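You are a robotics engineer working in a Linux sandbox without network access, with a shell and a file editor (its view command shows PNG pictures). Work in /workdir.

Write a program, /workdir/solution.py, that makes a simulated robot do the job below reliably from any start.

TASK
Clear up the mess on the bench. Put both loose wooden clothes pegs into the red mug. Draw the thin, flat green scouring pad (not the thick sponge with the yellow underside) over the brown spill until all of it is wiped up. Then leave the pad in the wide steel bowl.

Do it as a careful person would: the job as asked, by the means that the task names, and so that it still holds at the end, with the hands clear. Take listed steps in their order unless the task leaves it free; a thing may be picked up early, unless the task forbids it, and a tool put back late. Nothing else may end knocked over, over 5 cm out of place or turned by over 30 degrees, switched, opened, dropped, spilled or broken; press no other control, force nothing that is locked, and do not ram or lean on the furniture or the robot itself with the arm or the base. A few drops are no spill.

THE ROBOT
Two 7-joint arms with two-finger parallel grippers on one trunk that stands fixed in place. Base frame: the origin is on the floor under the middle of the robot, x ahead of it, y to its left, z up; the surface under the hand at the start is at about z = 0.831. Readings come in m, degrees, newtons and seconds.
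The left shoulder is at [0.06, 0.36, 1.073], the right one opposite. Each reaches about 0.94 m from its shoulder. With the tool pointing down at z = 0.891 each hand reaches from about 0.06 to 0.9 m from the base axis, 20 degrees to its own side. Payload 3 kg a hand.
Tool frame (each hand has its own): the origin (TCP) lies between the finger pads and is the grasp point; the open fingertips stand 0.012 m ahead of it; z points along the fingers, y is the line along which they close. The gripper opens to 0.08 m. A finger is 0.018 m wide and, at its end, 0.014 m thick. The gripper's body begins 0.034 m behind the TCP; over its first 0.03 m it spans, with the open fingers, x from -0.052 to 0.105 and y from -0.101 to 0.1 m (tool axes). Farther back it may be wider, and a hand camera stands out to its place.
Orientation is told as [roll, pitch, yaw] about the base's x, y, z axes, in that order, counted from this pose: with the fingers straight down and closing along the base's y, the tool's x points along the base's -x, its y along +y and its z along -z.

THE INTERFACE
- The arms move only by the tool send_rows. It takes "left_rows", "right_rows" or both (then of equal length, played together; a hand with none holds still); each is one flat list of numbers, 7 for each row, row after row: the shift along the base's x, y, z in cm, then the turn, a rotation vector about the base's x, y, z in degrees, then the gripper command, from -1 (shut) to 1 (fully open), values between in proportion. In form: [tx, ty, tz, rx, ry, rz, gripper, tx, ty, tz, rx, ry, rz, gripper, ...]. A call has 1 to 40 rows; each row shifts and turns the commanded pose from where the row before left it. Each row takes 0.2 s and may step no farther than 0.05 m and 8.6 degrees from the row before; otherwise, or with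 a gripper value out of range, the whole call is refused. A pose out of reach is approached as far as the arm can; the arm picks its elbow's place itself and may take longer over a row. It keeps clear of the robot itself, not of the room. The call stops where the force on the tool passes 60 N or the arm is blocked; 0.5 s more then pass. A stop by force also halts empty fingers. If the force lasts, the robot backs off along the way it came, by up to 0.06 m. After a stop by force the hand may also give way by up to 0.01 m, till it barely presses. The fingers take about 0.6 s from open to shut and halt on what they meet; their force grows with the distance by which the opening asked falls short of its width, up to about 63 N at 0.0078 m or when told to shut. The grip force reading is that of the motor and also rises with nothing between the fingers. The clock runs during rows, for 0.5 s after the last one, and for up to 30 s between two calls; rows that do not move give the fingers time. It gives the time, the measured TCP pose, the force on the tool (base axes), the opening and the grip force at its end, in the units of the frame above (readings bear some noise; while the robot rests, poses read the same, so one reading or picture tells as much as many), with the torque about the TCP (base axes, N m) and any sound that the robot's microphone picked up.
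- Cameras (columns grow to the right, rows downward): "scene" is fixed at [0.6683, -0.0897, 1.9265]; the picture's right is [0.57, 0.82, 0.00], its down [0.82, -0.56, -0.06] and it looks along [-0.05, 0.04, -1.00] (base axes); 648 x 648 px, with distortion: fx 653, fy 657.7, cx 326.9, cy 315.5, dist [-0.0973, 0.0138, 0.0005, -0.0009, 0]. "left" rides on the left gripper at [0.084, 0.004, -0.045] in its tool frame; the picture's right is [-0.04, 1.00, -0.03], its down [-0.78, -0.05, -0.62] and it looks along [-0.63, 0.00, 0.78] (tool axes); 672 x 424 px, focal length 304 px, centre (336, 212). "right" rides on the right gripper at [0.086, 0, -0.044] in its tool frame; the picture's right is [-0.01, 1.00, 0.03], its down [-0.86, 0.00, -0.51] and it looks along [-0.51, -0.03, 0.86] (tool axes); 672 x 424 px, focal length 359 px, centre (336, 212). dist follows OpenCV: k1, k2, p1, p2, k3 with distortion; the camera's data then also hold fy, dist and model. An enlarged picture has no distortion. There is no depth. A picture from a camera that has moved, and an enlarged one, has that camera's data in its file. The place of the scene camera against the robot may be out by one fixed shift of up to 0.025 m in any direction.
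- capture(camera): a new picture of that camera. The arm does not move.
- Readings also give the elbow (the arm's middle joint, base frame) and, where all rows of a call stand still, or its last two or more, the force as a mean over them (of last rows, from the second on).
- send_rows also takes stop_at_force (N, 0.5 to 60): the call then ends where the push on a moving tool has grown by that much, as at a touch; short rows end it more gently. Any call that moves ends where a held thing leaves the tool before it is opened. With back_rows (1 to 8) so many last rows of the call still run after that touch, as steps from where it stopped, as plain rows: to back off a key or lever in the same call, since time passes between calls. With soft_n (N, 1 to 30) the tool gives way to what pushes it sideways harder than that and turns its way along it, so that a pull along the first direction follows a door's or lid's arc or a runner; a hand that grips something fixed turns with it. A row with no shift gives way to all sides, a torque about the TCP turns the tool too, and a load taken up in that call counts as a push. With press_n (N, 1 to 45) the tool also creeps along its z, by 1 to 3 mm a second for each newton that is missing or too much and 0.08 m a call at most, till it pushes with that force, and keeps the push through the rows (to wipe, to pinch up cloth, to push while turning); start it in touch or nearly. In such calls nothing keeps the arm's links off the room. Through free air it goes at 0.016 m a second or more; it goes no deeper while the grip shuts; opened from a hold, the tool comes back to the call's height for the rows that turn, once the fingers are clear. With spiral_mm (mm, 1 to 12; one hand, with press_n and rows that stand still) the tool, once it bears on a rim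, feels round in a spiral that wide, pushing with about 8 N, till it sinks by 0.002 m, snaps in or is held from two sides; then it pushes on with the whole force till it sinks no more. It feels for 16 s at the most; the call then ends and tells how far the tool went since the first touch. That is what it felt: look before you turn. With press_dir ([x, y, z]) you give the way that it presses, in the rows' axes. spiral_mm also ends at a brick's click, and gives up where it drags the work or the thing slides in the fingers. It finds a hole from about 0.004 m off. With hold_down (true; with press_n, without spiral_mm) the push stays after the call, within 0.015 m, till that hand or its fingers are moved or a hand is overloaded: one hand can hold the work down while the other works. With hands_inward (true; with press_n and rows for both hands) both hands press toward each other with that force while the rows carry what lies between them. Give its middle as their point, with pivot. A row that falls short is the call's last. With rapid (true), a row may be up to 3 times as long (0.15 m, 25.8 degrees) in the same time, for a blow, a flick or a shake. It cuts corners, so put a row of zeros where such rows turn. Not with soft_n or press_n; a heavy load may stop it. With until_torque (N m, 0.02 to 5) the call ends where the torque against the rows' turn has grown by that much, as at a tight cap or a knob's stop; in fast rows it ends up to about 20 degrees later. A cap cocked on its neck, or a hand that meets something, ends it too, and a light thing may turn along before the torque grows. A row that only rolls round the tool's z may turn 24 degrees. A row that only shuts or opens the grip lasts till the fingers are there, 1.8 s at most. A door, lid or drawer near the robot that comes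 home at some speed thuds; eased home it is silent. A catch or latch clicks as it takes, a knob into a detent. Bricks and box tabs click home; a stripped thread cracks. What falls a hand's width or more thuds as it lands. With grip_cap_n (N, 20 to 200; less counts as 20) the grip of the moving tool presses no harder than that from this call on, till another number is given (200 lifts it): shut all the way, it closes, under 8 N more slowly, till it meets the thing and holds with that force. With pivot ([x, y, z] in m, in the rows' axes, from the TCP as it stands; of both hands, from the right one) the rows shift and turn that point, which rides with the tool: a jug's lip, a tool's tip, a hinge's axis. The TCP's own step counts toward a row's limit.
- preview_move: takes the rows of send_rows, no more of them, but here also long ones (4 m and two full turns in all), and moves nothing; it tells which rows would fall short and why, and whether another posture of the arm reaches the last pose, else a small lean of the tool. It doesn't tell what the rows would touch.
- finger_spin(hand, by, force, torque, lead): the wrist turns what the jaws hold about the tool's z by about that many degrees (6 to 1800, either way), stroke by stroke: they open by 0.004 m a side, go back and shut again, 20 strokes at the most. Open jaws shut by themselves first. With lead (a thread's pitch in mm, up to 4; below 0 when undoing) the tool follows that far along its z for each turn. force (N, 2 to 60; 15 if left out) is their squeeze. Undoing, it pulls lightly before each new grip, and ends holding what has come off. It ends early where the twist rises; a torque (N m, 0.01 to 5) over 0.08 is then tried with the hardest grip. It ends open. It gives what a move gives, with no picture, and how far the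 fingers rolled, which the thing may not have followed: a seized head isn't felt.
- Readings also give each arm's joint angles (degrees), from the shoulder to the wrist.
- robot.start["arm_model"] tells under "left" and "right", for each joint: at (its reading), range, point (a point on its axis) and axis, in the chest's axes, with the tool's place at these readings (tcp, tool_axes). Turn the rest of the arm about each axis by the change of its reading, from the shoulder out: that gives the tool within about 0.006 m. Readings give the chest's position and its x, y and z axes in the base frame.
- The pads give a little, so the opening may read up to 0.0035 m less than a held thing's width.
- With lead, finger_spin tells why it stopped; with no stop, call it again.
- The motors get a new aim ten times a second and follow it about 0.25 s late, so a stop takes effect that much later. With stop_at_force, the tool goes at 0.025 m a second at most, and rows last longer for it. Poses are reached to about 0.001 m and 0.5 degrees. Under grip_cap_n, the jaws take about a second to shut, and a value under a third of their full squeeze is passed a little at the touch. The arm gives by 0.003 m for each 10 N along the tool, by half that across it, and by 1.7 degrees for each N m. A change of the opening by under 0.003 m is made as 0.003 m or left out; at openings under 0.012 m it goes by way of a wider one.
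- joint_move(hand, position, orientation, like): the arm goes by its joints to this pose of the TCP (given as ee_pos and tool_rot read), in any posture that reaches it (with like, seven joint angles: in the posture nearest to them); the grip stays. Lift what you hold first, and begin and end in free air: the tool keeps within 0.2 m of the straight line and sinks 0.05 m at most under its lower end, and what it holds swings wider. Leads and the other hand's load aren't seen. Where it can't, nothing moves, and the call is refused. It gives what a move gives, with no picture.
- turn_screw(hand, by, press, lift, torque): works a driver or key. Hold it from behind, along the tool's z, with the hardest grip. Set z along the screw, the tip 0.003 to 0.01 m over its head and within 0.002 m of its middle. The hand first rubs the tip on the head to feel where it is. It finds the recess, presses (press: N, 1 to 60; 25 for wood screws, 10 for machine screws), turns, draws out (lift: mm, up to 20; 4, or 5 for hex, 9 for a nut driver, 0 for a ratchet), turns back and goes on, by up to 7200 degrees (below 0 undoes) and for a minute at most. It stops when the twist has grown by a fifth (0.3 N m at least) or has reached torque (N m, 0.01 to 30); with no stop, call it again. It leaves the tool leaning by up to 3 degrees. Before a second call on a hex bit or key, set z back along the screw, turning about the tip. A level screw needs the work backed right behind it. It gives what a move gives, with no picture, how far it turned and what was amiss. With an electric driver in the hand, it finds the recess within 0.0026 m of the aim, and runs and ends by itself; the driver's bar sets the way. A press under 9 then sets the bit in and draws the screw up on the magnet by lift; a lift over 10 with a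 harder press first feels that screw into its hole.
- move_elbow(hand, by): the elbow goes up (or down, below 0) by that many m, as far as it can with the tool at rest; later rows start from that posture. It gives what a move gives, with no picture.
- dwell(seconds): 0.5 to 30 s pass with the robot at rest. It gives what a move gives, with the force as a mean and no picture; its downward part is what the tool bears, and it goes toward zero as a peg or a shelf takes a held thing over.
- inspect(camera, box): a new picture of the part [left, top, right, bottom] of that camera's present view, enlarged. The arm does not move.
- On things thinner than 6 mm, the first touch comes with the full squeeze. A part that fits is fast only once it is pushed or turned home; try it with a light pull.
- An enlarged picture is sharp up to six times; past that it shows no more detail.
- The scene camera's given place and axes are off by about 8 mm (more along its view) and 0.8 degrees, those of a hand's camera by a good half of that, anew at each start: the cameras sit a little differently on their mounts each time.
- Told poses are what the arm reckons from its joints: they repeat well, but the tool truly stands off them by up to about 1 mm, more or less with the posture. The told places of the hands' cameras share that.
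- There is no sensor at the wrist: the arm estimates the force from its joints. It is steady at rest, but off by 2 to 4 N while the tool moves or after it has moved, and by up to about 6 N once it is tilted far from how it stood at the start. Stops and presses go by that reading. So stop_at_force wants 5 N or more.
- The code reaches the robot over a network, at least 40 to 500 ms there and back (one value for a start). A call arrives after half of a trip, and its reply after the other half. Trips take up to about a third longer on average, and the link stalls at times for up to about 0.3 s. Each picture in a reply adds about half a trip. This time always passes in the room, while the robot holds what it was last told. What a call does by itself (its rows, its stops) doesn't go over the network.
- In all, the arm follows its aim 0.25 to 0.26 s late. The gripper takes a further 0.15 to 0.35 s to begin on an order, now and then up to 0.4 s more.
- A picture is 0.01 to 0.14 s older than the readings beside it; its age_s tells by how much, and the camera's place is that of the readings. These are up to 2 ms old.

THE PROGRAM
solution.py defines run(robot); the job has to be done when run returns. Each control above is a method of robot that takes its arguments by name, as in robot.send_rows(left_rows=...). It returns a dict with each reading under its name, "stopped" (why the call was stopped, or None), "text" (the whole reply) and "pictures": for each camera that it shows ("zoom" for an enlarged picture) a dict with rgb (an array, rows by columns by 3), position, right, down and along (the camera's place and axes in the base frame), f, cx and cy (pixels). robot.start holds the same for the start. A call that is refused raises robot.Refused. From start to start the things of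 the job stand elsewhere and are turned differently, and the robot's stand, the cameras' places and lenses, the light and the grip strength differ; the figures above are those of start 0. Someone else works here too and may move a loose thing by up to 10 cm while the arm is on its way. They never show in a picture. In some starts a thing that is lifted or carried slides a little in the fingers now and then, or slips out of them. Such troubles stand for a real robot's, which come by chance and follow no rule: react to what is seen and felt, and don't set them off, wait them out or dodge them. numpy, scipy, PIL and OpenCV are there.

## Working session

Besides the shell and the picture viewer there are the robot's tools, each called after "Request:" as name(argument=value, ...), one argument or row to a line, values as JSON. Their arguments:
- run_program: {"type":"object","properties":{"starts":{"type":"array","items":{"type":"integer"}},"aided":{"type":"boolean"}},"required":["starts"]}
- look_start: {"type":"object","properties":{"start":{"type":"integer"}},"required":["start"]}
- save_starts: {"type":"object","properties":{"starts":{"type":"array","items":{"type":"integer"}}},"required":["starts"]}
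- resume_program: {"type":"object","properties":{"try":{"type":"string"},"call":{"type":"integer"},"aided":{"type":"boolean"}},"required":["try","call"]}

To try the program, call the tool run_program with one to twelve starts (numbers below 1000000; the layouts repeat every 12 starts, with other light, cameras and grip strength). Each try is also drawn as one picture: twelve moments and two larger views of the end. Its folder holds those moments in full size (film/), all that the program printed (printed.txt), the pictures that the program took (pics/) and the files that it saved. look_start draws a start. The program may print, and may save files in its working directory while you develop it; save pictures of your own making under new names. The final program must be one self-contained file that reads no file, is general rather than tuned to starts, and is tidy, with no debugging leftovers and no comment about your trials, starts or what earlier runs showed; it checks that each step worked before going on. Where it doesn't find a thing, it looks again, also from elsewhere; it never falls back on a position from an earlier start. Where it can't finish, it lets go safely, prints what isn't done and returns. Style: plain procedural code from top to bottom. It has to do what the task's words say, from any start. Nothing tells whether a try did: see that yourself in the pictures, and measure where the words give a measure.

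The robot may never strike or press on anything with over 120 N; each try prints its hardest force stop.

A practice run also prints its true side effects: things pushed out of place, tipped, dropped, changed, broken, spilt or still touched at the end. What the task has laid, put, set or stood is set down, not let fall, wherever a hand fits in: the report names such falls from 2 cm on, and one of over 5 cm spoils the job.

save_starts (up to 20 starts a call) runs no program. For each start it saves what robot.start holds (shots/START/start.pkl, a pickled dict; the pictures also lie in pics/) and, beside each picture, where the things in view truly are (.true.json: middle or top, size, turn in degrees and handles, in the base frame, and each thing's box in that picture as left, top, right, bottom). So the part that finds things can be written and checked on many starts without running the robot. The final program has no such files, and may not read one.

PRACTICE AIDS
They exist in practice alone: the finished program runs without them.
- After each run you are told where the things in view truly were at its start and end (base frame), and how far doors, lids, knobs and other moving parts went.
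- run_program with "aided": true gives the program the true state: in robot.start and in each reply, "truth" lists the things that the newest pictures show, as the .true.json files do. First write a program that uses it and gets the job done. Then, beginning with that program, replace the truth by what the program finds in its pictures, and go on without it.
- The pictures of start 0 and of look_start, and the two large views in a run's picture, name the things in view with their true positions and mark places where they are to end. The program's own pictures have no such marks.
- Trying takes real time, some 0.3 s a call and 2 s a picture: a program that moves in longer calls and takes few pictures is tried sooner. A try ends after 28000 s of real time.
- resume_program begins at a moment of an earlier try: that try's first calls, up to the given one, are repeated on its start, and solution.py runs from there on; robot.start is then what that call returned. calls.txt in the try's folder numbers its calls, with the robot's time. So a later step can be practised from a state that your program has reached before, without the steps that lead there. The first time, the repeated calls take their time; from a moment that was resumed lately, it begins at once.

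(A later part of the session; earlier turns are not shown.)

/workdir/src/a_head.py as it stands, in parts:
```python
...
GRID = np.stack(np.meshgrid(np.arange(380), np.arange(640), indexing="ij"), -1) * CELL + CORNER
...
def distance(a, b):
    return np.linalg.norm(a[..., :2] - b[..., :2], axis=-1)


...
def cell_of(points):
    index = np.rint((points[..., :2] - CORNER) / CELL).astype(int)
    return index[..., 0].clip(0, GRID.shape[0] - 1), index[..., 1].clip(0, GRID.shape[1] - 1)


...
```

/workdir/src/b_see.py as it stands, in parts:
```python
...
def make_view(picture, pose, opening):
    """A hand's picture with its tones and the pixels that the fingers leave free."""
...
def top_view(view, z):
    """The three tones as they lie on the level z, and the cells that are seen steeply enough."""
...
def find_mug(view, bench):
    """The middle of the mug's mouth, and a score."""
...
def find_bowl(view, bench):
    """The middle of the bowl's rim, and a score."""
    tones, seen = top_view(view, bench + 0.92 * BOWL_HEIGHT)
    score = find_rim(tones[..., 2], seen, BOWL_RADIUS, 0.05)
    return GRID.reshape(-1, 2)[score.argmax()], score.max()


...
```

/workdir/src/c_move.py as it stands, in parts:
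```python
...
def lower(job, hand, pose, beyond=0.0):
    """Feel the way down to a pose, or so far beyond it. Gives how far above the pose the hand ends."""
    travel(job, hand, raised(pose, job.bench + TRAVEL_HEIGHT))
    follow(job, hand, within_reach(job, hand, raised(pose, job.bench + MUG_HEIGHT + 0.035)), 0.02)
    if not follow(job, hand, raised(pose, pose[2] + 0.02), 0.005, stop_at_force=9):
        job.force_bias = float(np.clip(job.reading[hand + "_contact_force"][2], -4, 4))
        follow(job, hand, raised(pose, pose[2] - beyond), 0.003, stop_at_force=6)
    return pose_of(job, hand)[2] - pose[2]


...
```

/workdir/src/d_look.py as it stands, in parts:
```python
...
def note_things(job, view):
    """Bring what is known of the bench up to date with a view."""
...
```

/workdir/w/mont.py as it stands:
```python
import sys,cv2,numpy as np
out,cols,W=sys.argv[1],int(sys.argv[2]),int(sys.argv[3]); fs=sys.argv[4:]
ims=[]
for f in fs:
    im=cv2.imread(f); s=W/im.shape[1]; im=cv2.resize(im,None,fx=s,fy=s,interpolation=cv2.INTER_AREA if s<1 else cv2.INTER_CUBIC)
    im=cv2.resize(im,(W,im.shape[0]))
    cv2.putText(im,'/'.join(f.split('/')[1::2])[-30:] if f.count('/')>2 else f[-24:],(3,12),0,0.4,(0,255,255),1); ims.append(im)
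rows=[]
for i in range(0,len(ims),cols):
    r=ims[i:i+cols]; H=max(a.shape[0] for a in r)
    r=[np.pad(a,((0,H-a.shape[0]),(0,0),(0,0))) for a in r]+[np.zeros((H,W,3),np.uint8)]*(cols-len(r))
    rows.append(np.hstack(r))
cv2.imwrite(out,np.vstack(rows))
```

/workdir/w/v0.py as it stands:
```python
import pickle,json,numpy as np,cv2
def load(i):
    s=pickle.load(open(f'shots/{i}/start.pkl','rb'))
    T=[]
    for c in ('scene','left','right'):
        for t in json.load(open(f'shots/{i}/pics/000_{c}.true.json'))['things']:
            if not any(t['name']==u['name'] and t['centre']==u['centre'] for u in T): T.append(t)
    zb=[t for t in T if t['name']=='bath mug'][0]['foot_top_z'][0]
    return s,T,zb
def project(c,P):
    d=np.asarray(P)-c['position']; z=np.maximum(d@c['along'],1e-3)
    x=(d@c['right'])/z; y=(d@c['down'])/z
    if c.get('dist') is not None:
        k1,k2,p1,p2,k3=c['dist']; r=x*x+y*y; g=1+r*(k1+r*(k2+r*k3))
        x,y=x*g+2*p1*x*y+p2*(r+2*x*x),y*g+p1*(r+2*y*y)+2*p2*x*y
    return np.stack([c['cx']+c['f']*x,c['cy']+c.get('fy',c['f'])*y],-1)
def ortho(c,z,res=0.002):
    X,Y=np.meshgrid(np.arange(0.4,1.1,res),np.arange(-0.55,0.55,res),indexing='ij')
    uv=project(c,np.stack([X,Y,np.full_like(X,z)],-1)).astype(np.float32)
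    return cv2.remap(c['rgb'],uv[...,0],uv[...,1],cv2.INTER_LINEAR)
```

```bash
cd /workdir; grep -v "find_\|^ *@" runs/009_start0/log.txt | sed 's/the force on the tool changed by as much as was asked/F/; s/stop_at_force/saf/' | grep -v "^ *#.*\] *F.*j7=[-0-9.]* *$" | cut -c1-210
```

```text
  note_things() -> None mug[0.626 0.230 116] bowlNone pad[0.673 -0.116 -19] mask(60.0cm2 [0.836 -0.071]) pegs([0.514 -0.114 70],[0.745 0.044 -52])
  note_things() -> None mug[0.626 0.230 116] bowl[0.716 -0.376] pad[0.675 -0.115 -19] mask(60.4cm2 [0.836 -0.072]) pegs([0.518 -0.113 70],[0.744 0.043 -52])
 survey() -> True
  #7 l t=16.9 n=25 [0.556 -0.022 0.864] [0.1, 0.1, 0.2] F[-0.5, 0.7, 1.9] w=0.0196 g=0.2 j7=45.1 ['saf'] 
  #8 l t=19.5 n=21 [0.556 -0.021 0.843] [0.0, 0.1, 0.1] F[-0.4, 0.1, 1.6] w=0.0196 g=0.1 j7=45.5 ['saf'] STOP stopped in row 9 (left hand): F; the commanded pose now lies on the row's line, as far along as the 
 lower(left [0.556 -0.022 0.843 0.000 0.000 -0.000]) -> 0.0004
touch_bench() -> True
  note_things() -> None mug[0.626 0.230 116] bowlNone pad[0.673 -0.115 -19] mask(60.0cm2 [0.836 -0.070]) pegs([0.514 -0.113 70],[0.744 0.045 -52])
  note_things() -> None mug[0.626 0.230 116] bowl[0.716 -0.376] pad[0.675 -0.115 -19] mask(60.1cm2 [0.836 -0.073]) pegs([0.518 -0.113 70],[0.743 0.042 -51])
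 survey(pegs) -> True
 plan_next_peg() -> <left c=0.44 o=0.046 off=0.000 turn=0 [0.518 -0.113 0.843 0.000 0.000 -110]>
 note_things() -> None mug[0.626 0.230 116] bowl[0.716 -0.376] pad[0.683 -0.109 -19] mask(60.1cm2 [0.836 -0.073]) pegs([0.523 -0.100 70],[0.743 0.042 -51])
 plan_next_peg() -> <left c=0.00 o=0.046 off=0.000 turn=0 [0.523 -0.100 0.843 0.000 0.000 -110]>
   #17 l t=41.3 n=25 [0.523 -0.099 0.865] [0.1, -0.1, -110.1] F[0.2, -0.3, 0.9] w=0.046 g=0.0 j7=-59.7 ['saf'] 
   #18 l t=43.9 n=11 [0.524 -0.099 0.844] [0.1, -0.1, -110.1] F[-0.1, 0.3, 3.1] w=0.046 g=0.1 j7=-60.1 ['saf'] STOP stopped in row 9 (left hand): F; the commanded pose now lies on the row's line, as far along a
  lower(left [0.523 -0.100 0.843 0.000 0.000 -110]) -> 0.0001
  #20 l t=47.9 n=1 [0.524 -0.099 0.846] [-0.3, 0.0, -110.1] F[-0.5, 0.8, 1.9] w=0.012 g=25.5 j7=-60.2 ['grip_cap_n'] 
 grip_peg() -> True
  carry_over(left mug 0.2180 0.0200) -> True
   #25 l t=58.8 n=9 [0.637 0.237 0.943] [-0.2, 0.0, -110.3] F[-0.9, 0.2, 0.8] w=0.012 g=25.8 j7=-97.8 ['saf'] 
   #26 l t=61.4 n=7 [0.636 0.238 0.922] [-0.2, -0.1, -110.2] F[-0.3, -0.5, 0.3] w=0.012 g=25.2 j7=-98.6 ['saf'] 
  lower(left [0.636 0.238 0.922 0.000 0.000 -110]) -> 0.0000
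 release_in_mug() -> True
 wood_in_mug(left) -> 1
  note_things() -> None mug[0.626 0.230 116] bowlNone pad[0.673 -0.115 -19] mask(60.0cm2 [0.836 -0.071]) pegs([0.745 0.045 -51])
  note_things() -> None mug[0.626 0.230 116] bowl[0.716 -0.376] pad[0.675 -0.115 -19] mask(60.3cm2 [0.836 -0.072]) pegs([0.744 0.043 -52])
 survey(pegs) -> True
 plan_next_peg() -> <left c=1.04 o=0.046 off=0.000 turn=0 [0.744 0.043 0.843 0.000 9 -52]>
 note_things() -> None mug[0.626 0.230 116] bowl[0.716 -0.376] pad[0.675 -0.115 -19] mask(65.0cm2 [0.840 -0.063]) pegs([0.747 0.054 -53])
 plan_next_peg() -> <left c=0.67 o=0.054 off=0.000 turn=-18 [0.747 0.054 0.843 0.000 0.000 -71]>
   #38 l t=89.5 n=25 [0.747 0.055 0.863] [0.0, 0.1, -70.2] F[0.4, 0.2, 1.5] w=0.054 g=0.0 j7=-38.8 ['saf'] 
   #39 l t=92.1 n=10 [0.747 0.054 0.844] [0.0, 0.1, -70.2] F[-0.8, 1.1, 1.4] w=0.054 g=0.1 j7=-38.6 ['saf'] STOP stopped in row 10 (left hand): F; the commanded pose now lies on the row's line, as far along as 
  lower(left [0.747 0.054 0.843 0.000 0.000 -71]) -> 0.0002
  #41 l t=97.5 n=1 [0.747 0.054 0.845] [0.0, 0.1, -70.5] F[-0.9, 0.2, 0.9] w=0.012 g=25.4 j7=-39.0 ['grip_cap_n'] 
 grip_peg() -> True
  carry_over(left mug 0.2180 0.0200) -> True
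   #46 l t=106.2 n=9 [0.632 0.238 0.942] [-0.2, -0.4, -70.6] F[0.5, 0.1, 0.9] w=0.012 g=25.9 j7=-54.6 ['saf'] 
   #47 l t=108.3 n=7 [0.632 0.238 0.923] [0.0, 0.1, -70.6] F[-2.1, 0.8, 0.9] w=0.012 g=25.2 j7=-53.5 ['saf'] 
  lower(left [0.632 0.238 0.922 0.000 0.000 -71]) -> 0.0008
 release_in_mug() -> True
 wood_in_mug(left) -> 1
clear_pegs() -> True
  note_things() -> None mug[0.626 0.230 116] bowlNone pad[0.673 -0.115 -19] mask(60.2cm2 [0.836 -0.071]) pegs()
  note_things() -> None mug[0.626 0.230 116] bowl[0.716 -0.376] pad[0.675 -0.115 -19] mask(60.1cm2 [0.836 -0.072]) pegs()
 survey(pad spill) -> True
 plan_wipe() -> <right c=0.54 o=0.040 off=-0.020 turn=15 [0.656 -0.108 0.851 0.000 -9 -4]>
 note_things() -> None mug[0.626 0.230 116] bowl[0.716 -0.376] pad[0.675 -0.110 -19] mask(60.1cm2 [0.836 -0.072]) pegs()
 plan_wipe() -> <right c=0.50 o=0.040 off=0.000 turn=15 [0.675 -0.110 0.851 0.000 -17 -4]>
   #58 r t=131.2 n=23 [0.675 -0.110 0.873] [0.0, -17.0, -4.1] F[-1.1, 1.0, 1.0] w=0.04 g=0.1 j7=49.0 ['saf'] 
   #59 r t=134.0 n=11 [0.676 -0.110 0.852] [0.0, -17.0, -4.1] F[-0.7, 1.0, 3.9] w=0.04 g=0.1 j7=50.2 ['saf'] STOP stopped in row 10 (right hand): F; the commanded pose now lies on the row's line, as far along a
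  lower(right [0.675 -0.110 0.851 0.000 -17 -4]) -> 0.0006
  #60 r t=135.1 n=2 [0.676 -0.110 0.850] [0.1, -17.1, -4.2] F[-1.0, 0.5, 5.8] w=0.04 g=0.0 j7=50.4 ['press_n', 'press_dir'] 
  #61 r t=143.8 n=40 [0.692 -0.074 0.850] [0.2, -17.5, -3.8] F[2.5, 0.4, 8.3] w=0.04 g=0.1 j7=49.7 ['press_n', 'press_dir'] 
  #62 r t=145.9 n=7 [0.603 -0.065 0.850] [0.2, -17.5, -3.8] F[4.7, -0.1, 8.9] w=0.04 g=0.0 j7=59.6 ['press_n', 'press_dir'] 
 drag() -> True
 spill_is_gone(right mask(60.1cm2 [0.836 -0.072])) -> True mask(60.1cm2 [0.836 -0.072])
wipe_spill() -> True
  note_things() -> None mug[0.626 0.230 116] bowlNone pad[0.601 -0.069 -18] None pegs()
  note_things() -> None mug[0.626 0.230 116] bowl[0.714 -0.376] pad[0.603 -0.070 -18] None pegs()
 survey(pad) -> True
 plan_pad_lift() -> <right c=0.29 o=0.080 off=0.000 turn=-90 [0.603 -0.070 0.851 0.000 0.000 72]>
 note_things() -> None mug[0.626 0.230 116] bowl[0.714 -0.376] pad[0.610 -0.067 -18] None pegs()
 plan_pad_lift() -> <right c=0.00 o=0.080 off=0.000 turn=-90 [0.610 -0.067 0.851 0.000 0.000 72]>
   #72 r t=166.7 n=23 [0.610 -0.068 0.872] [0.2, 0.0, 71.7] F[0.0, -0.3, 0.4] w=0.08 g=0.0 j7=-39.6 ['saf'] 
   #73 r t=169.4 n=11 [0.610 -0.066 0.852] [-0.3, 0.1, 71.7] F[-0.3, 1.4, 3.9] w=0.08 g=0.2 j7=-38.6 ['saf'] STOP stopped in row 10 (right hand): F; the commanded pose now lies on the row's line, as far along a
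  lower(right [0.610 -0.067 0.851 0.000 0.000 72]) -> 0.0004
  #74 r t=170.7 n=3 [0.611 -0.066 0.848] [-0.4, 0.0, 71.7] F[-1.4, 0.9, 12.8] w=0.08 g=0.2 j7=-38.6 ['grip_cap_n', 'press_n', 'press_dir'] 
  #75 r t=177.4 n=6 [0.612 -0.065 0.847] [-0.5, 0.1, 71.9] F[-0.8, 0.2, 16.9] w=0.0074 g=11.1 j7=-38.6 ['press_n', 'press_dir'] 
  holds_pad(right) -> True
 pinch_pad() -> True
 carry_over(right bowl 0.2600 0.0800) -> True
  #82 r t=190.4 n=15 [0.730 -0.369 0.913] [0.1, -0.1, 71.4] F[-0.1, 1.6, 0.4] w=0.0068 g=8.1 j7=-72.1 ['saf'] 
  #83 r t=192.5 n=7 [0.730 -0.368 0.892] [0.1, -0.1, 71.4] F[0.4, 1.1, 1.3] w=0.0068 g=8.3 j7=-72.0 ['saf'] 
 lower(right [0.730 -0.368 0.892 0.000 0.000 72]) -> -0.0002
 pad_is_in_bowl(right) -> True
stow_pad() -> True
```

```bash
cd /workdir && cat > w/lg.sh <<'E'
# compact log: sh w/lg.sh folder
grep -v "find_\|^ *@\|^ *#" /workdir/runs/$1/log.txt | sed 's/note_things() -> None/nt/; s/ 0\.000/ 0/g; s/0\././g; s/^ *//; s/ -> />/' | awk '/^nt/{last=$0;next}{if(last){print last;last=""} print}' 
E
sh w/lg.sh 009_start4 | sed -n '5,/clear_pegs/p' | sed 's/mug\[.*pegs(/pegs(/' | awk '{k=substr($0,1,14); c[k]++; if(c[k]<=5) print}' | cut -c1-150; echo; sh w/lg.sh 009_start11 | sed -n '5,/clear_pegs/p' | sed 's/bowl\[.*pegs(/pegs(/' | awk '{k=substr($0,1,14); c[k]++; if(c[k]<=5) print}' | cut -c1-150
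```

```text
nt pegs([.570 .183 65],[.949 .109 -30])
survey(pegs)>True
plan_next_peg()><left c=.26 o=.046 off=.000 turn=0 [.570 .183 .850 0 0 65]>
nt pegs([.562 .172 65],[.949 .109 -30])
plan_next_peg()><left c=.00 o=.046 off=.000 turn=0 [.562 .172 .850 0 0 65]>
lower(left [.562 .172 .850 0 0 65])>01
grip_peg()>True
carry_over(left mug .2180 .0200)>True
lower(left [.634 .340 .929 0 0 65])>-.0001
release_in_mug()>True
wood_in_mug(left)>1
nt pegs([.949 .109 -30])
survey(pegs)>True
plan_next_peg()>None
plan_peg_shift()>None
drag(None)>False
nt pegs([.949 .109 -30])
survey(pegs)>True
plan_next_peg()>None
plan_peg_shift()>None
drag(None)>False
nt pegs([.949 .109 -30])
survey(pegs)>True
plan_next_peg()>None
plan_peg_shift()>None
drag(None)>False
nt pegs([.949 .109 -30])
survey(pegs)>True
plan_peg_shift()>None
drag(None)>False
nt pegs([.949 .109 -30])
plan_peg_shift()>None
drag(None)>False
clear_pegs()>False

nt mug[.606 .254 4] pegs([.492 .179 20],[.518 .255 39])
survey(pegs)>True
plan_next_peg()><left c=.33 o=.046 off=.000 turn=0 [.492 .179 .854 0 -9 20]>
nt mug[.606 .254 4] pegs([.493 .189 18],[.520 .265 36])
plan_next_peg()><left c=.55 o=.049 off=.000 turn=9 [.493 .189 .854 0 -9 27]>
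lower(left [.493 .189 .854 0 -9 27])>.0012
grip_peg()>True
carry_over(left mug .2180 .0200)>True
lower(left [.610 .252 .933 0 0 27])>07
release_in_mug()>True
wood_in_mug(left)>1
nt mug[.606 .256 4] pegs([.517 .255 39])
survey(pegs)>True
plan_next_peg()>None
plan_peg_shift()>None
drag(None)>False
nt mug[.606 .254 4] pegs([.517 .255 39])
survey(pegs)>True
plan_next_peg()>None
plan_peg_shift()>None
drag(None)>False
nt mug[.606 .254 4] pegs([.517 .255 39])
survey(pegs)>True
plan_next_peg()>None
plan_peg_shift()>None
drag(None)>False
survey(pegs)>True
plan_peg_shift()>None
drag(None)>False
plan_peg_shift()>None
drag(None)>False
clear_pegs()>False
```

```bash
cd /workdir && sh w/lg.sh 009_start5 | sed -n '5,/clear_pegs/p' | sed 's/mug\[.*pegs(/pegs(/' | grep -v "survey\|carry\|wood" | cut -c1-130 | head -48; sh w/lg.sh 009_start11 | tail -12 | cut -c1-130
```

```text
nt pegs([.772 .050 -5],[.826 -.109 89])
plan_next_peg()><left c=.02 o=.046 off=.000 turn=0 [.772 .050 .839 0 0 -5]>
nt pegs([.778 .046 -6],[.839 -.120 -90])
plan_next_peg()><left c=.10 o=.046 off=.000 turn=0 [.778 .046 .839 0 0 -6]>
lower(left [.778 .046 .839 0 0 -6])>01
grip_peg()>True
release_in_mug()>False
nt pegs([.826 -.109 90])
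plan_next_peg()><right c=5.77 o=.061 off=.000 turn=27 [.826 -.109 .839 0 -17 -63]>
nt pegs([.821 -.107 89])
plan_next_peg()><right c=5.13 o=.049 off=.000 turn=9 [.821 -.107 .839 0 9 -82]>
lower(right [.821 -.107 .839 0 9 -82])>.0016
grip_peg()>True
lower(right [.650 .244 .918 0 0 -42])>.0516
release_in_mug()>False
lower(right [.612 -.130 .839 0 9 -45])>.0018
lay_peg_down()>None
nt pegs([.595 .058 -5])
plan_next_peg()><left c=.17 o=.046 off=.000 turn=0 [.595 .058 .839 0 0 -5]>
nt pegs([.607 .047 -11])
plan_next_peg()><left c=.02 o=.046 off=.000 turn=0 [.607 .047 .839 0 0 -11]>
lower(left [.607 .047 .839 0 0 -11])>03
grip_peg()>True
lower(left [.658 .240 .918 0 0 -11])>-.0004
release_in_mug()>True
nt pegs([.676 .193 15])
plan_next_peg()>None
plan_peg_shift()>None
drag(None)>False
nt pegs([.675 .194 15])
plan_next_peg()>None
plan_peg_shift()>None
drag(None)>False
nt pegs([.675 .194 15])
plan_next_peg()>None
plan_peg_shift()>None
drag(None)>False
nt pegs([.676 .193 15])
plan_next_peg()>None
plan_peg_shift()>None
drag(None)>False
nt pegs([.675 .193 15])
plan_next_peg()>None
plan_peg_shift()>None
drag(None)>False
nt pegs([.675 .193 15])
plan_next_peg()>None
plan_peg_shift()>None
plan_pad_lift()><right c=.42 o=.080 off=.000 turn=-90 [.589 .001 .862 0 0 59]>
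nt mug[.606 .254 4] bowl[.720 -.276] pad[.597 .005 -30] mask(42.0cm2 [.939 -.541]) pegs([.517 .255 39],[.881 -.521 73])
plan_pad_lift()><right c=.18 o=.080 off=.000 turn=-90 [.597 .005 .862 0 0 60]>
lower(right [.597 .005 .862 0 0 60])>01
holds_pad(right)>True
pinch_pad()>True
carry_over(right bowl .2600 .0800)>True
lower(right [.726 -.276 .903 0 0 60])>-.0002
pad_is_in_bowl(right)>False
nt mug[.602 .252 4] bowl[.718 -.276] padNone mask(41.5cm2 [.933 -.530]) pegs([.517 .256 37])
survey(pad)>False
stow_pad()>False
```

```bash
cd /workdir && cat > w/raw.sh <<'E'
# raw log lines: sh w/raw.sh folder fromcall tocall
awk -v a=$2 -v b=$3 '{ if (match($0,/^ *[#@][0-9]+/)) {s=substr($0,RSTART,RLENGTH); gsub(/[ #@]/,"",s); n=s+0} if(n>=a&&n<=b) print}' /workdir/runs/$1/log.txt | sed 's/^ *//; s/the force on the tool changed by as much as was asked.*/F/; s/stop_at_force/saf/; s/0\././g; s/, / /g; s/note_things() -> None/nt/' | cut -c1-${4:-170}
E
grep -n "grip_peg\|release_in\|lay_peg" runs/009_start5/log.txt | head -5; sh w/raw.sh 009_start5 19 24; echo; sh w/raw.sh 009_start5 33 56 | grep -v "find_[bp]"; grep "@" runs/009_start11/log.txt | tail -10 | tr -d '\n'
```

```text
49: grip_peg() -> True
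55: release_in_mug() -> False
83: grip_peg() -> True
95: release_in_mug() -> False
102: lay_peg_down() -> None
#19 l t=47.1 n=11 [.779 .046 .839] [-.1 .1 -5.2] F[-1.5 .6 .3] w=.0461 g=.1 j7=21.6 ['saf'] STOP stopped in row 10 (left hand): F
lower(left [.778 .046 .839 .000 .000 -6]) -> .0001
#20 l t=47.9 n=1 [.779 .046 .841] [-.2 .1 -5.3] F[.2 .1 .1] w=.0461 g=.0 j7=21.6  
#21 l t=5.3 n=1 [.779 .046 .841] [-.2 .1 -5.3] F[.1 .1 .1] w=.0117 g=25.9 j7=21.6 ['grip_cap_n'] 
grip_peg() -> True
#22 l t=53.1 n=12 [.665 .208 1.038] [.1 -.3 -5.4] F[-.6 -.9 .4] w=.0 g=.1 j7=1.5  STOP stopped in row 11 (left hand): the held thing left the tool; the commanded pose is 
@23 capture {'camera': 'left'}
find_mug(.8267) -> ([.658 .240],.7942846)
find_bowl(.8267) -> ([.614 .232],.23985302)
carry_over(left mug .2180 .0200) -> True
release_in_mug() -> False
#24 l t=57.1 n=12 [.429 .301 1.297] [.1 -4.1 .1] F[.6 -.3 -1.2] w=.08 g=.0 j7=6.9  

#33 r t=75.5 n=1 [.821 -.107 .843] [.0 9.1 -81.6] F[1.3 .7 -1.1] w=.049 g=.0 j7=99.8  
#34 r t=78.1 n=1 [.821 -.107 .842] [.0 9.1 -81.6] F[1.2 .9 -1.1] w=.0118 g=25.1 j7=99.8 ['grip_cap_n'] 
grip_peg() -> True
#35 l t=8.8 n=7 [.361 .557 1.296] [-.2 .0 -.1] F[-1.7 .1 1.2] w=.08 g=.1 j7=-21.4  
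#36 r t=84.8 n=17 [.601 .202 1.045] [.1 .0 -43.5] F[.7 -.7 .4] w=.0118 g=25.8 j7=93.9  
@37 capture {'camera': 'right'}
find_mug(.8267) -> ([.650 .244],.7610346)
carry_over(right mug .2180 .0200) -> True
#38 r t=86.6 n=4 [.610 .204 1.006] [-.1 .2 -42.1] F[.2 -.2 .3] w=.0118 g=25.6 j7=92.1  
#39 r t=87.5 n=2 [.615 .206 .980] [.0 -.3 -42.1] F[1.6 -.3 .4] w=.0118 g=26.3 j7=92.1  
#40 r t=89.2 n=14 [.619 .212 .974] [.2 -.2 -42.2] F[1.9 .1 -.6] w=.0118 g=26.0 j7=9.3 ['saf'] 
#41 r t=9.4 n=25 [.619 .212 .969] [.3 -.3 -42.2] F[1.4 .2 .5] w=.0118 g=26.6 j7=9.2 ['saf'] 
lower(right [.650 .244 .918 .000 .000 -42]) -> .0516
release_in_mug() -> False
#42 r t=92.3 n=12 [.616 .056 1.006] [.1 3.9 -43.4] F[1.9 1.6 -.3] w=.0 g=.0 j7=82.9  STOP stopped in row 7 (right hand): the held thing left the tool; the commanded pose 
#43 r t=94.9 n=10 [.612 -.131 .979] [.1 8.8 -44.9] F[.6 .7 .9] w=.0 g=.1 j7=63.2  
#44 r t=10.4 n=25 [.612 -.131 .860] [-.1 9.3 -44.9] F[2.1 -.6 1.2] w=.0 g=.1 j7=62.6 ['saf'] 
#45 r t=102.7 n=11 [.612 -.130 .841] [-.1 9.3 -44.9] F[1.1 -.4 1.5] w=.0 g=.1 j7=62.6 ['saf'] STOP stopped in row 9 (right hand): F
lower(right [.612 -.130 .839 .000 9 -45]) -> .0018
#46 r t=103.9 n=1 [.612 -.130 .841] [-.1 9.3 -44.9] F[1.0 -.4 1.2] w=.04 g=.1 j7=62.6  
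lay_peg_down() -> None
#47 r t=107.7 n=16 [.430 -.300 1.297] [.0 -4.4 -.2] F[1.6 -.1 -1.3] w=.08 g=.0 j7=8.5  
#48 l t=11.8 n=9 [.429 .302 1.297] [-.2 -4.0 .2] F[-.5 -.1 .1] w=.08 g=.1 j7=6.5  
@49 capture {'camera': 'left'}
find_mug(.8267) -> ([.662 .238],.72694063)
nt mug[.662 .238 108] bowlNone pad[.693 -.024 -68] mask(65.4cm2 [.926 -.023]) pegs([.609 .036 -15])
@50 capture {'camera': 'right'}
find_mug(.8267) -> ([.574 .144],.15100187)
nt mug[.662 .238 108] bowl[.796 -.320] pad[.677 -.009 -69] mask(62.6cm2 [.906 -.011]) pegs([.595 .058 -5])
survey(pegs) -> True
plan_next_peg() -> <left c=.17 o=.046 off=.000 turn=0 [.595 .058 .839 .000 .000 -5]>
#51 l t=115.4 n=13 [.555 .061 1.007] [.4 -.1 -5.8] F[-1.3 .5 1.3] w=.08 g=.1 j7=28.7  
@52 capture {'camera': 'left'}
find_mug(.8267) -> ([.596 .148],.13191308)
nt mug[.662 .238 108] bowl[.796 -.320] pad[.691 -.017 -68] mask(62.6cm2 [.906 -.011]) pegs([.607 .047 -11])
plan_next_peg() -> <left c=.02 o=.046 off=.000 turn=0 [.607 .047 .839 .000 .000 -11]>
#53 l t=118.8 n=3 [.607 .048 1.006] [-.1 .2 -11.2] F[-.8 -.2 -.8] w=.0461 g=.0 j7=23.4  
#54 l t=119.7 n=2 [.606 .048 .981] [-.1 .0 -11.6] F[-1.2 -1.0 -.5] w=.0461 g=.1 j7=23.5  
#55 l t=125.5 n=25 [.607 .047 .858] [-.2 .0 -11.1] F[-.2 -.3 -1.0] w=.0461 g=.0 j7=27.2 ['saf'] 
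#56 l t=127.8 n=10 [.606 .047 .839] [.0 .0 -11.4] F[-1.5 -.8 -.4] w=.0461 g=.2 j7=27.5 ['saf'] STOP stopped in row 9 (left hand): F
lower(left [.607 .047 .839 .000 .000 -11]) -> .0003
  @81 capture {'camera': 'right'}  @88 capture {'camera': 'right'}  @90 capture {'camera': 'left'}  @91 capture {'camera': 'right'}  @93 capture {'camera': 'left'}  @96 capture {'camera': 'right'}  @99 capture {'camera': 'left'}  @102 capture {'camera': 'right'}  @105 capture {'camera': 'left'}  @108 capture {'camera': 'right'}
```

```bash
cd /workdir && m(){ grep -B1 "wood_in_mug" runs/$1/log.txt | grep "@" | sed "s/ *@\([0-9]*\).*'\(left\|right\)'.*/\1 \2/" | while read n c; do printf "runs/$1/pics/%03d_$c.png " $n; done; }; python w/mont.py w/a.png 3 430 $(m 009_start0) $(m 009_start4) $(m 009_start5) $(m 009_start11) runs/009_start11/pics/088_right.png && echo ok
```

```text
[ WARN:0@0.018] global loadsave.cpp:275 findDecoder imread_('runs/009_start0/pics/050_left.png'): can't open/read file: check file path/integrity
Traceback (most recent call last):
  File "/workdir/w/mont.py", line 5, in <module>
    im=cv2.imread(f); s=W/im.shape[1]; im=cv2.resize(im,None,fx=s,fy=s,interpolation=cv2.INTER_AREA if s<1 else cv2.INTER_CUBIC)
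                          ^^^^^^^^
AttributeError: 'NoneType' object has no attribute 'shape'
```

View /workdir/w/a.png

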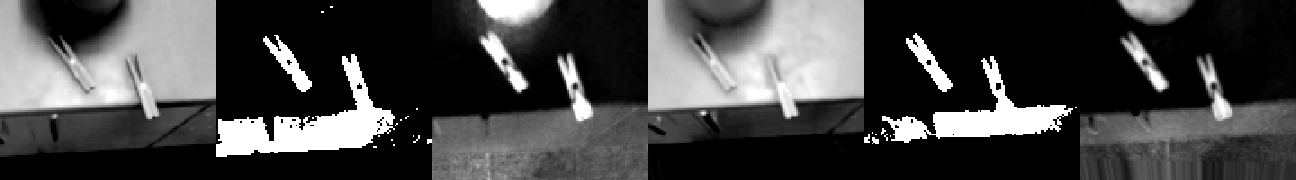

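```bash
cd /workdir && for s in 0 11; do ls runs/009_start$s/pics | grep png | sed 's/.png//' | tr '\n' ' '; echo; grep "@" runs/009_start$s/log.txt | sed 's/ *@\([0-9]*\).*/\1/' | tr '\n' ' '; echo; done; ls runs/009_start0; cat runs/009_start0/pics/$(ls runs/009_start0/pics | grep -v png | tail -1) | tr -d ' \n'; df -h /workdir | tail -1; du -sh runs
```

```text
000_left 000_right 000_scene 003_left 004_right 014_left 015_right 019_left 029_left 038_left 042_left 043_right 046_left 056_left 065_left 067_left 069_right 071_right 083_right 086_left 087_right 089_right 099_right 102_right 110_right 
3 4 10 11 14 22 29 32 33 35 43 50 52 53 55 64 66 67 69 77 79 86 
000_left 000_right 000_scene 003_left 004_right 014_left 015_right 017_left 028_left 037_left 040_left 041_right 042_left 043_right 044_left 046_right 047_left 048_right 049_left 051_right 052_left 053_right 054_left 056_right 057_left 058_right 059_left 061_right 062_left 063_right 064_left 066_right 067_left 068_right 072_left 085_left 088_left 089_right 092_right 102_right 104_right 113_right 115_left 116_right 118_left 122_right 126_left 129_right 133_left 136_right 
3 4 10 11 13 21 28 30 31 32 33 34 35 36 37 38 39 40 41 42 43 44 45 46 47 48 49 50 51 52 53 56 65 68 69 71 79 81 88 90 91 93 96 99 102 105 108 
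calls.txt
film
film.png
log.txt
pics
printed.txt
solution.py
{"position":[0.6778,-0.5264,1.1377],"right":[-0.9436,0.3298,-0.0308],"down":[0.2688,0.8168,0.5104],"along":[0.1935,0.4734,-0.8593],"f":358.9,"cx":336.0,"cy":212.0,"age_s":0.054}/dev/vda        252G  2.0G   80G   3% /
367M	runs
```

```bash
cd /workdir && cat > w/shots.py <<'E'
import re,glob,json,cv2,numpy as np
def shots(folder):
    """(file, hand, pose, width, bench, following log lines) for each capture"""
    files=[f for f in sorted(glob.glob(folder+'/pics/*.png')) if '/000_' not in f]
    L=open(folder+'/log.txt').read().split('\n'); st={}; out=[]; bench=0.831
    for i,l in enumerate(L):
        m=re.match(r' *#\d+ (\w) t=\S+ n=\d+ \[(.*?)\] \[(.*?)\] F\[.*?\] w=(\S+)',l)
        if m: st[m[1]]=(np.array([float(x) for x in m[2].split()+m[3].split(',')]),float(m[4]))
        m=re.match(r" *@\d+ capture \{'camera': '(\w+)'",l)
        if m and len(out)<len(files):
            nxt=[]
            for k in L[i+1:]:
                if re.match(' *[#@]',k): break
                nxt.append(k.strip())
            b=re.search(r'find_mug\((\S+)\)',' '.join(nxt))
            if b: bench=float(b[1])
            out.append(dict(file=files[len(out)],hand=m[1],pose=st[m[1][0]][0],width=st[m[1][0]][1],bench=bench,log=' | '.join(nxt)))
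    return out
def picture(f):
    p={k:(np.array(v) if isinstance(v,list) else v) for k,v in json.load(open(f[:-4]+'.json')).items()}
    p['rgb']=cv2.imread(f)[...,::-1].copy(); return p
if __name__=='__main__':
    import sys
    print(' '.join(s['file'] for d in sys.argv[2:] for s in shots(d) if re.search(sys.argv[1],s['log'])))
E
python w/mont.py w/c.png 4 340 $(python w/shots.py wood_in runs/009_*) $(python w/shots.py pad_is_in runs/009_start{0,5,11}) $(python w/shots.py spill_is runs/009_*) && echo ok
```

```text
ok
```

View /workdir/w/c.png

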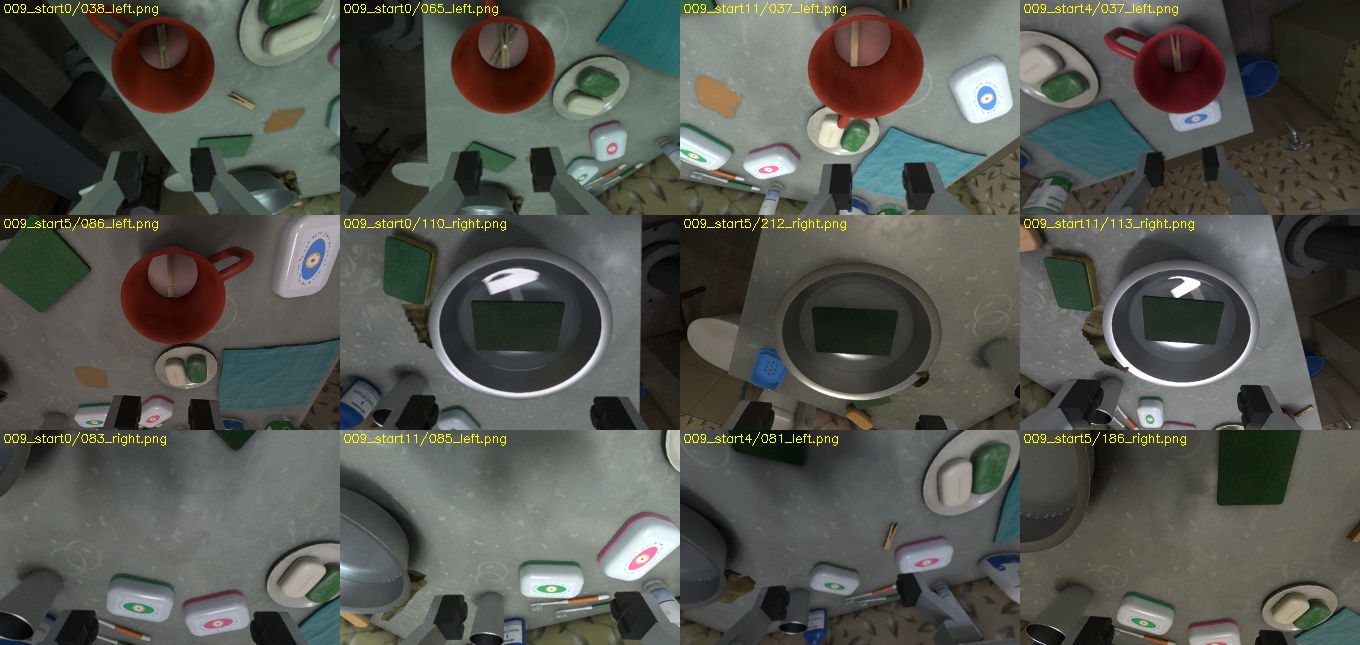

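```bash
cd /workdir && cat > w/t9.py <<'E'
import sys; sys.path.insert(0,'w')
from t5 import *
from shots import *
ims=[]
for d in sorted(glob.glob('runs/009_*')):
    for s in shots(d):
        if 'pad_is_in' in s['log']:
            v=make_view(picture(s['file']),s['pose'],s['width']); b,_=find_bowl(v,s['bench']); t,seen=top_view(v,s['bench']+0.045)
            r=distance(GRID,b); print(d[-8:],'pad',np.percentile(t[r<0.03],[10,50,90],axis=0).T.round(2).tolist(),'bowl',np.percentile((t[...,1]-t[...,0])[(r>0.095)&(r<0.12)],[50,99]).round(2))
        if 'wood_in' in s['log']:
            v=make_view(picture(s['file']),s['pose'],s['width']); m,_=find_mug(v,s['bench']); t,seen=top_view(v,s['bench']+0.012)
            i,j=cell_of(m); t=t[i-25:i+25,j-25:j+25]
            ims.append(np.vstack([np.clip(t[...,0]*300,0,255),np.clip(t[...,1]*600+60,0,255),np.clip((t[...,1]-0.3*t[...,0])*800+128,0,255)]).astype(np.uint8))
cv2.imwrite('w/a.png',cv2.resize(np.hstack(ims),None,fx=2.5,fy=2.5,interpolation=0))
E
python w/t9.py | sed 's/\([0-9]\.[0-9][0-9]\)[0-9]*/\1/g'
```

```text
9_start0 pad [[-0.27, -0.23, -0.19], [0.15, 0.18, 0.2], [-1.05, -1.0, -0.94]] bowl [-0.05  0.04]
_start11 pad [[-0.23, -0.2, -0.16], [0.11, 0.14, 0.16], [-0.99, -0.94, -0.85]] bowl [-0.03  0.02]
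9_start4 pad [[-0.26, -0.23, -0.21], [0.14, 0.16, 0.18], [-0.99, -0.95, -0.9]] bowl [-0.07 -0.01]
9_start5 pad [[-0.3, -0.26, -0.21], [0.16, 0.2, 0.24], [-1.3, -1.18, -1.08]] bowl [-0.03  0.03]
```

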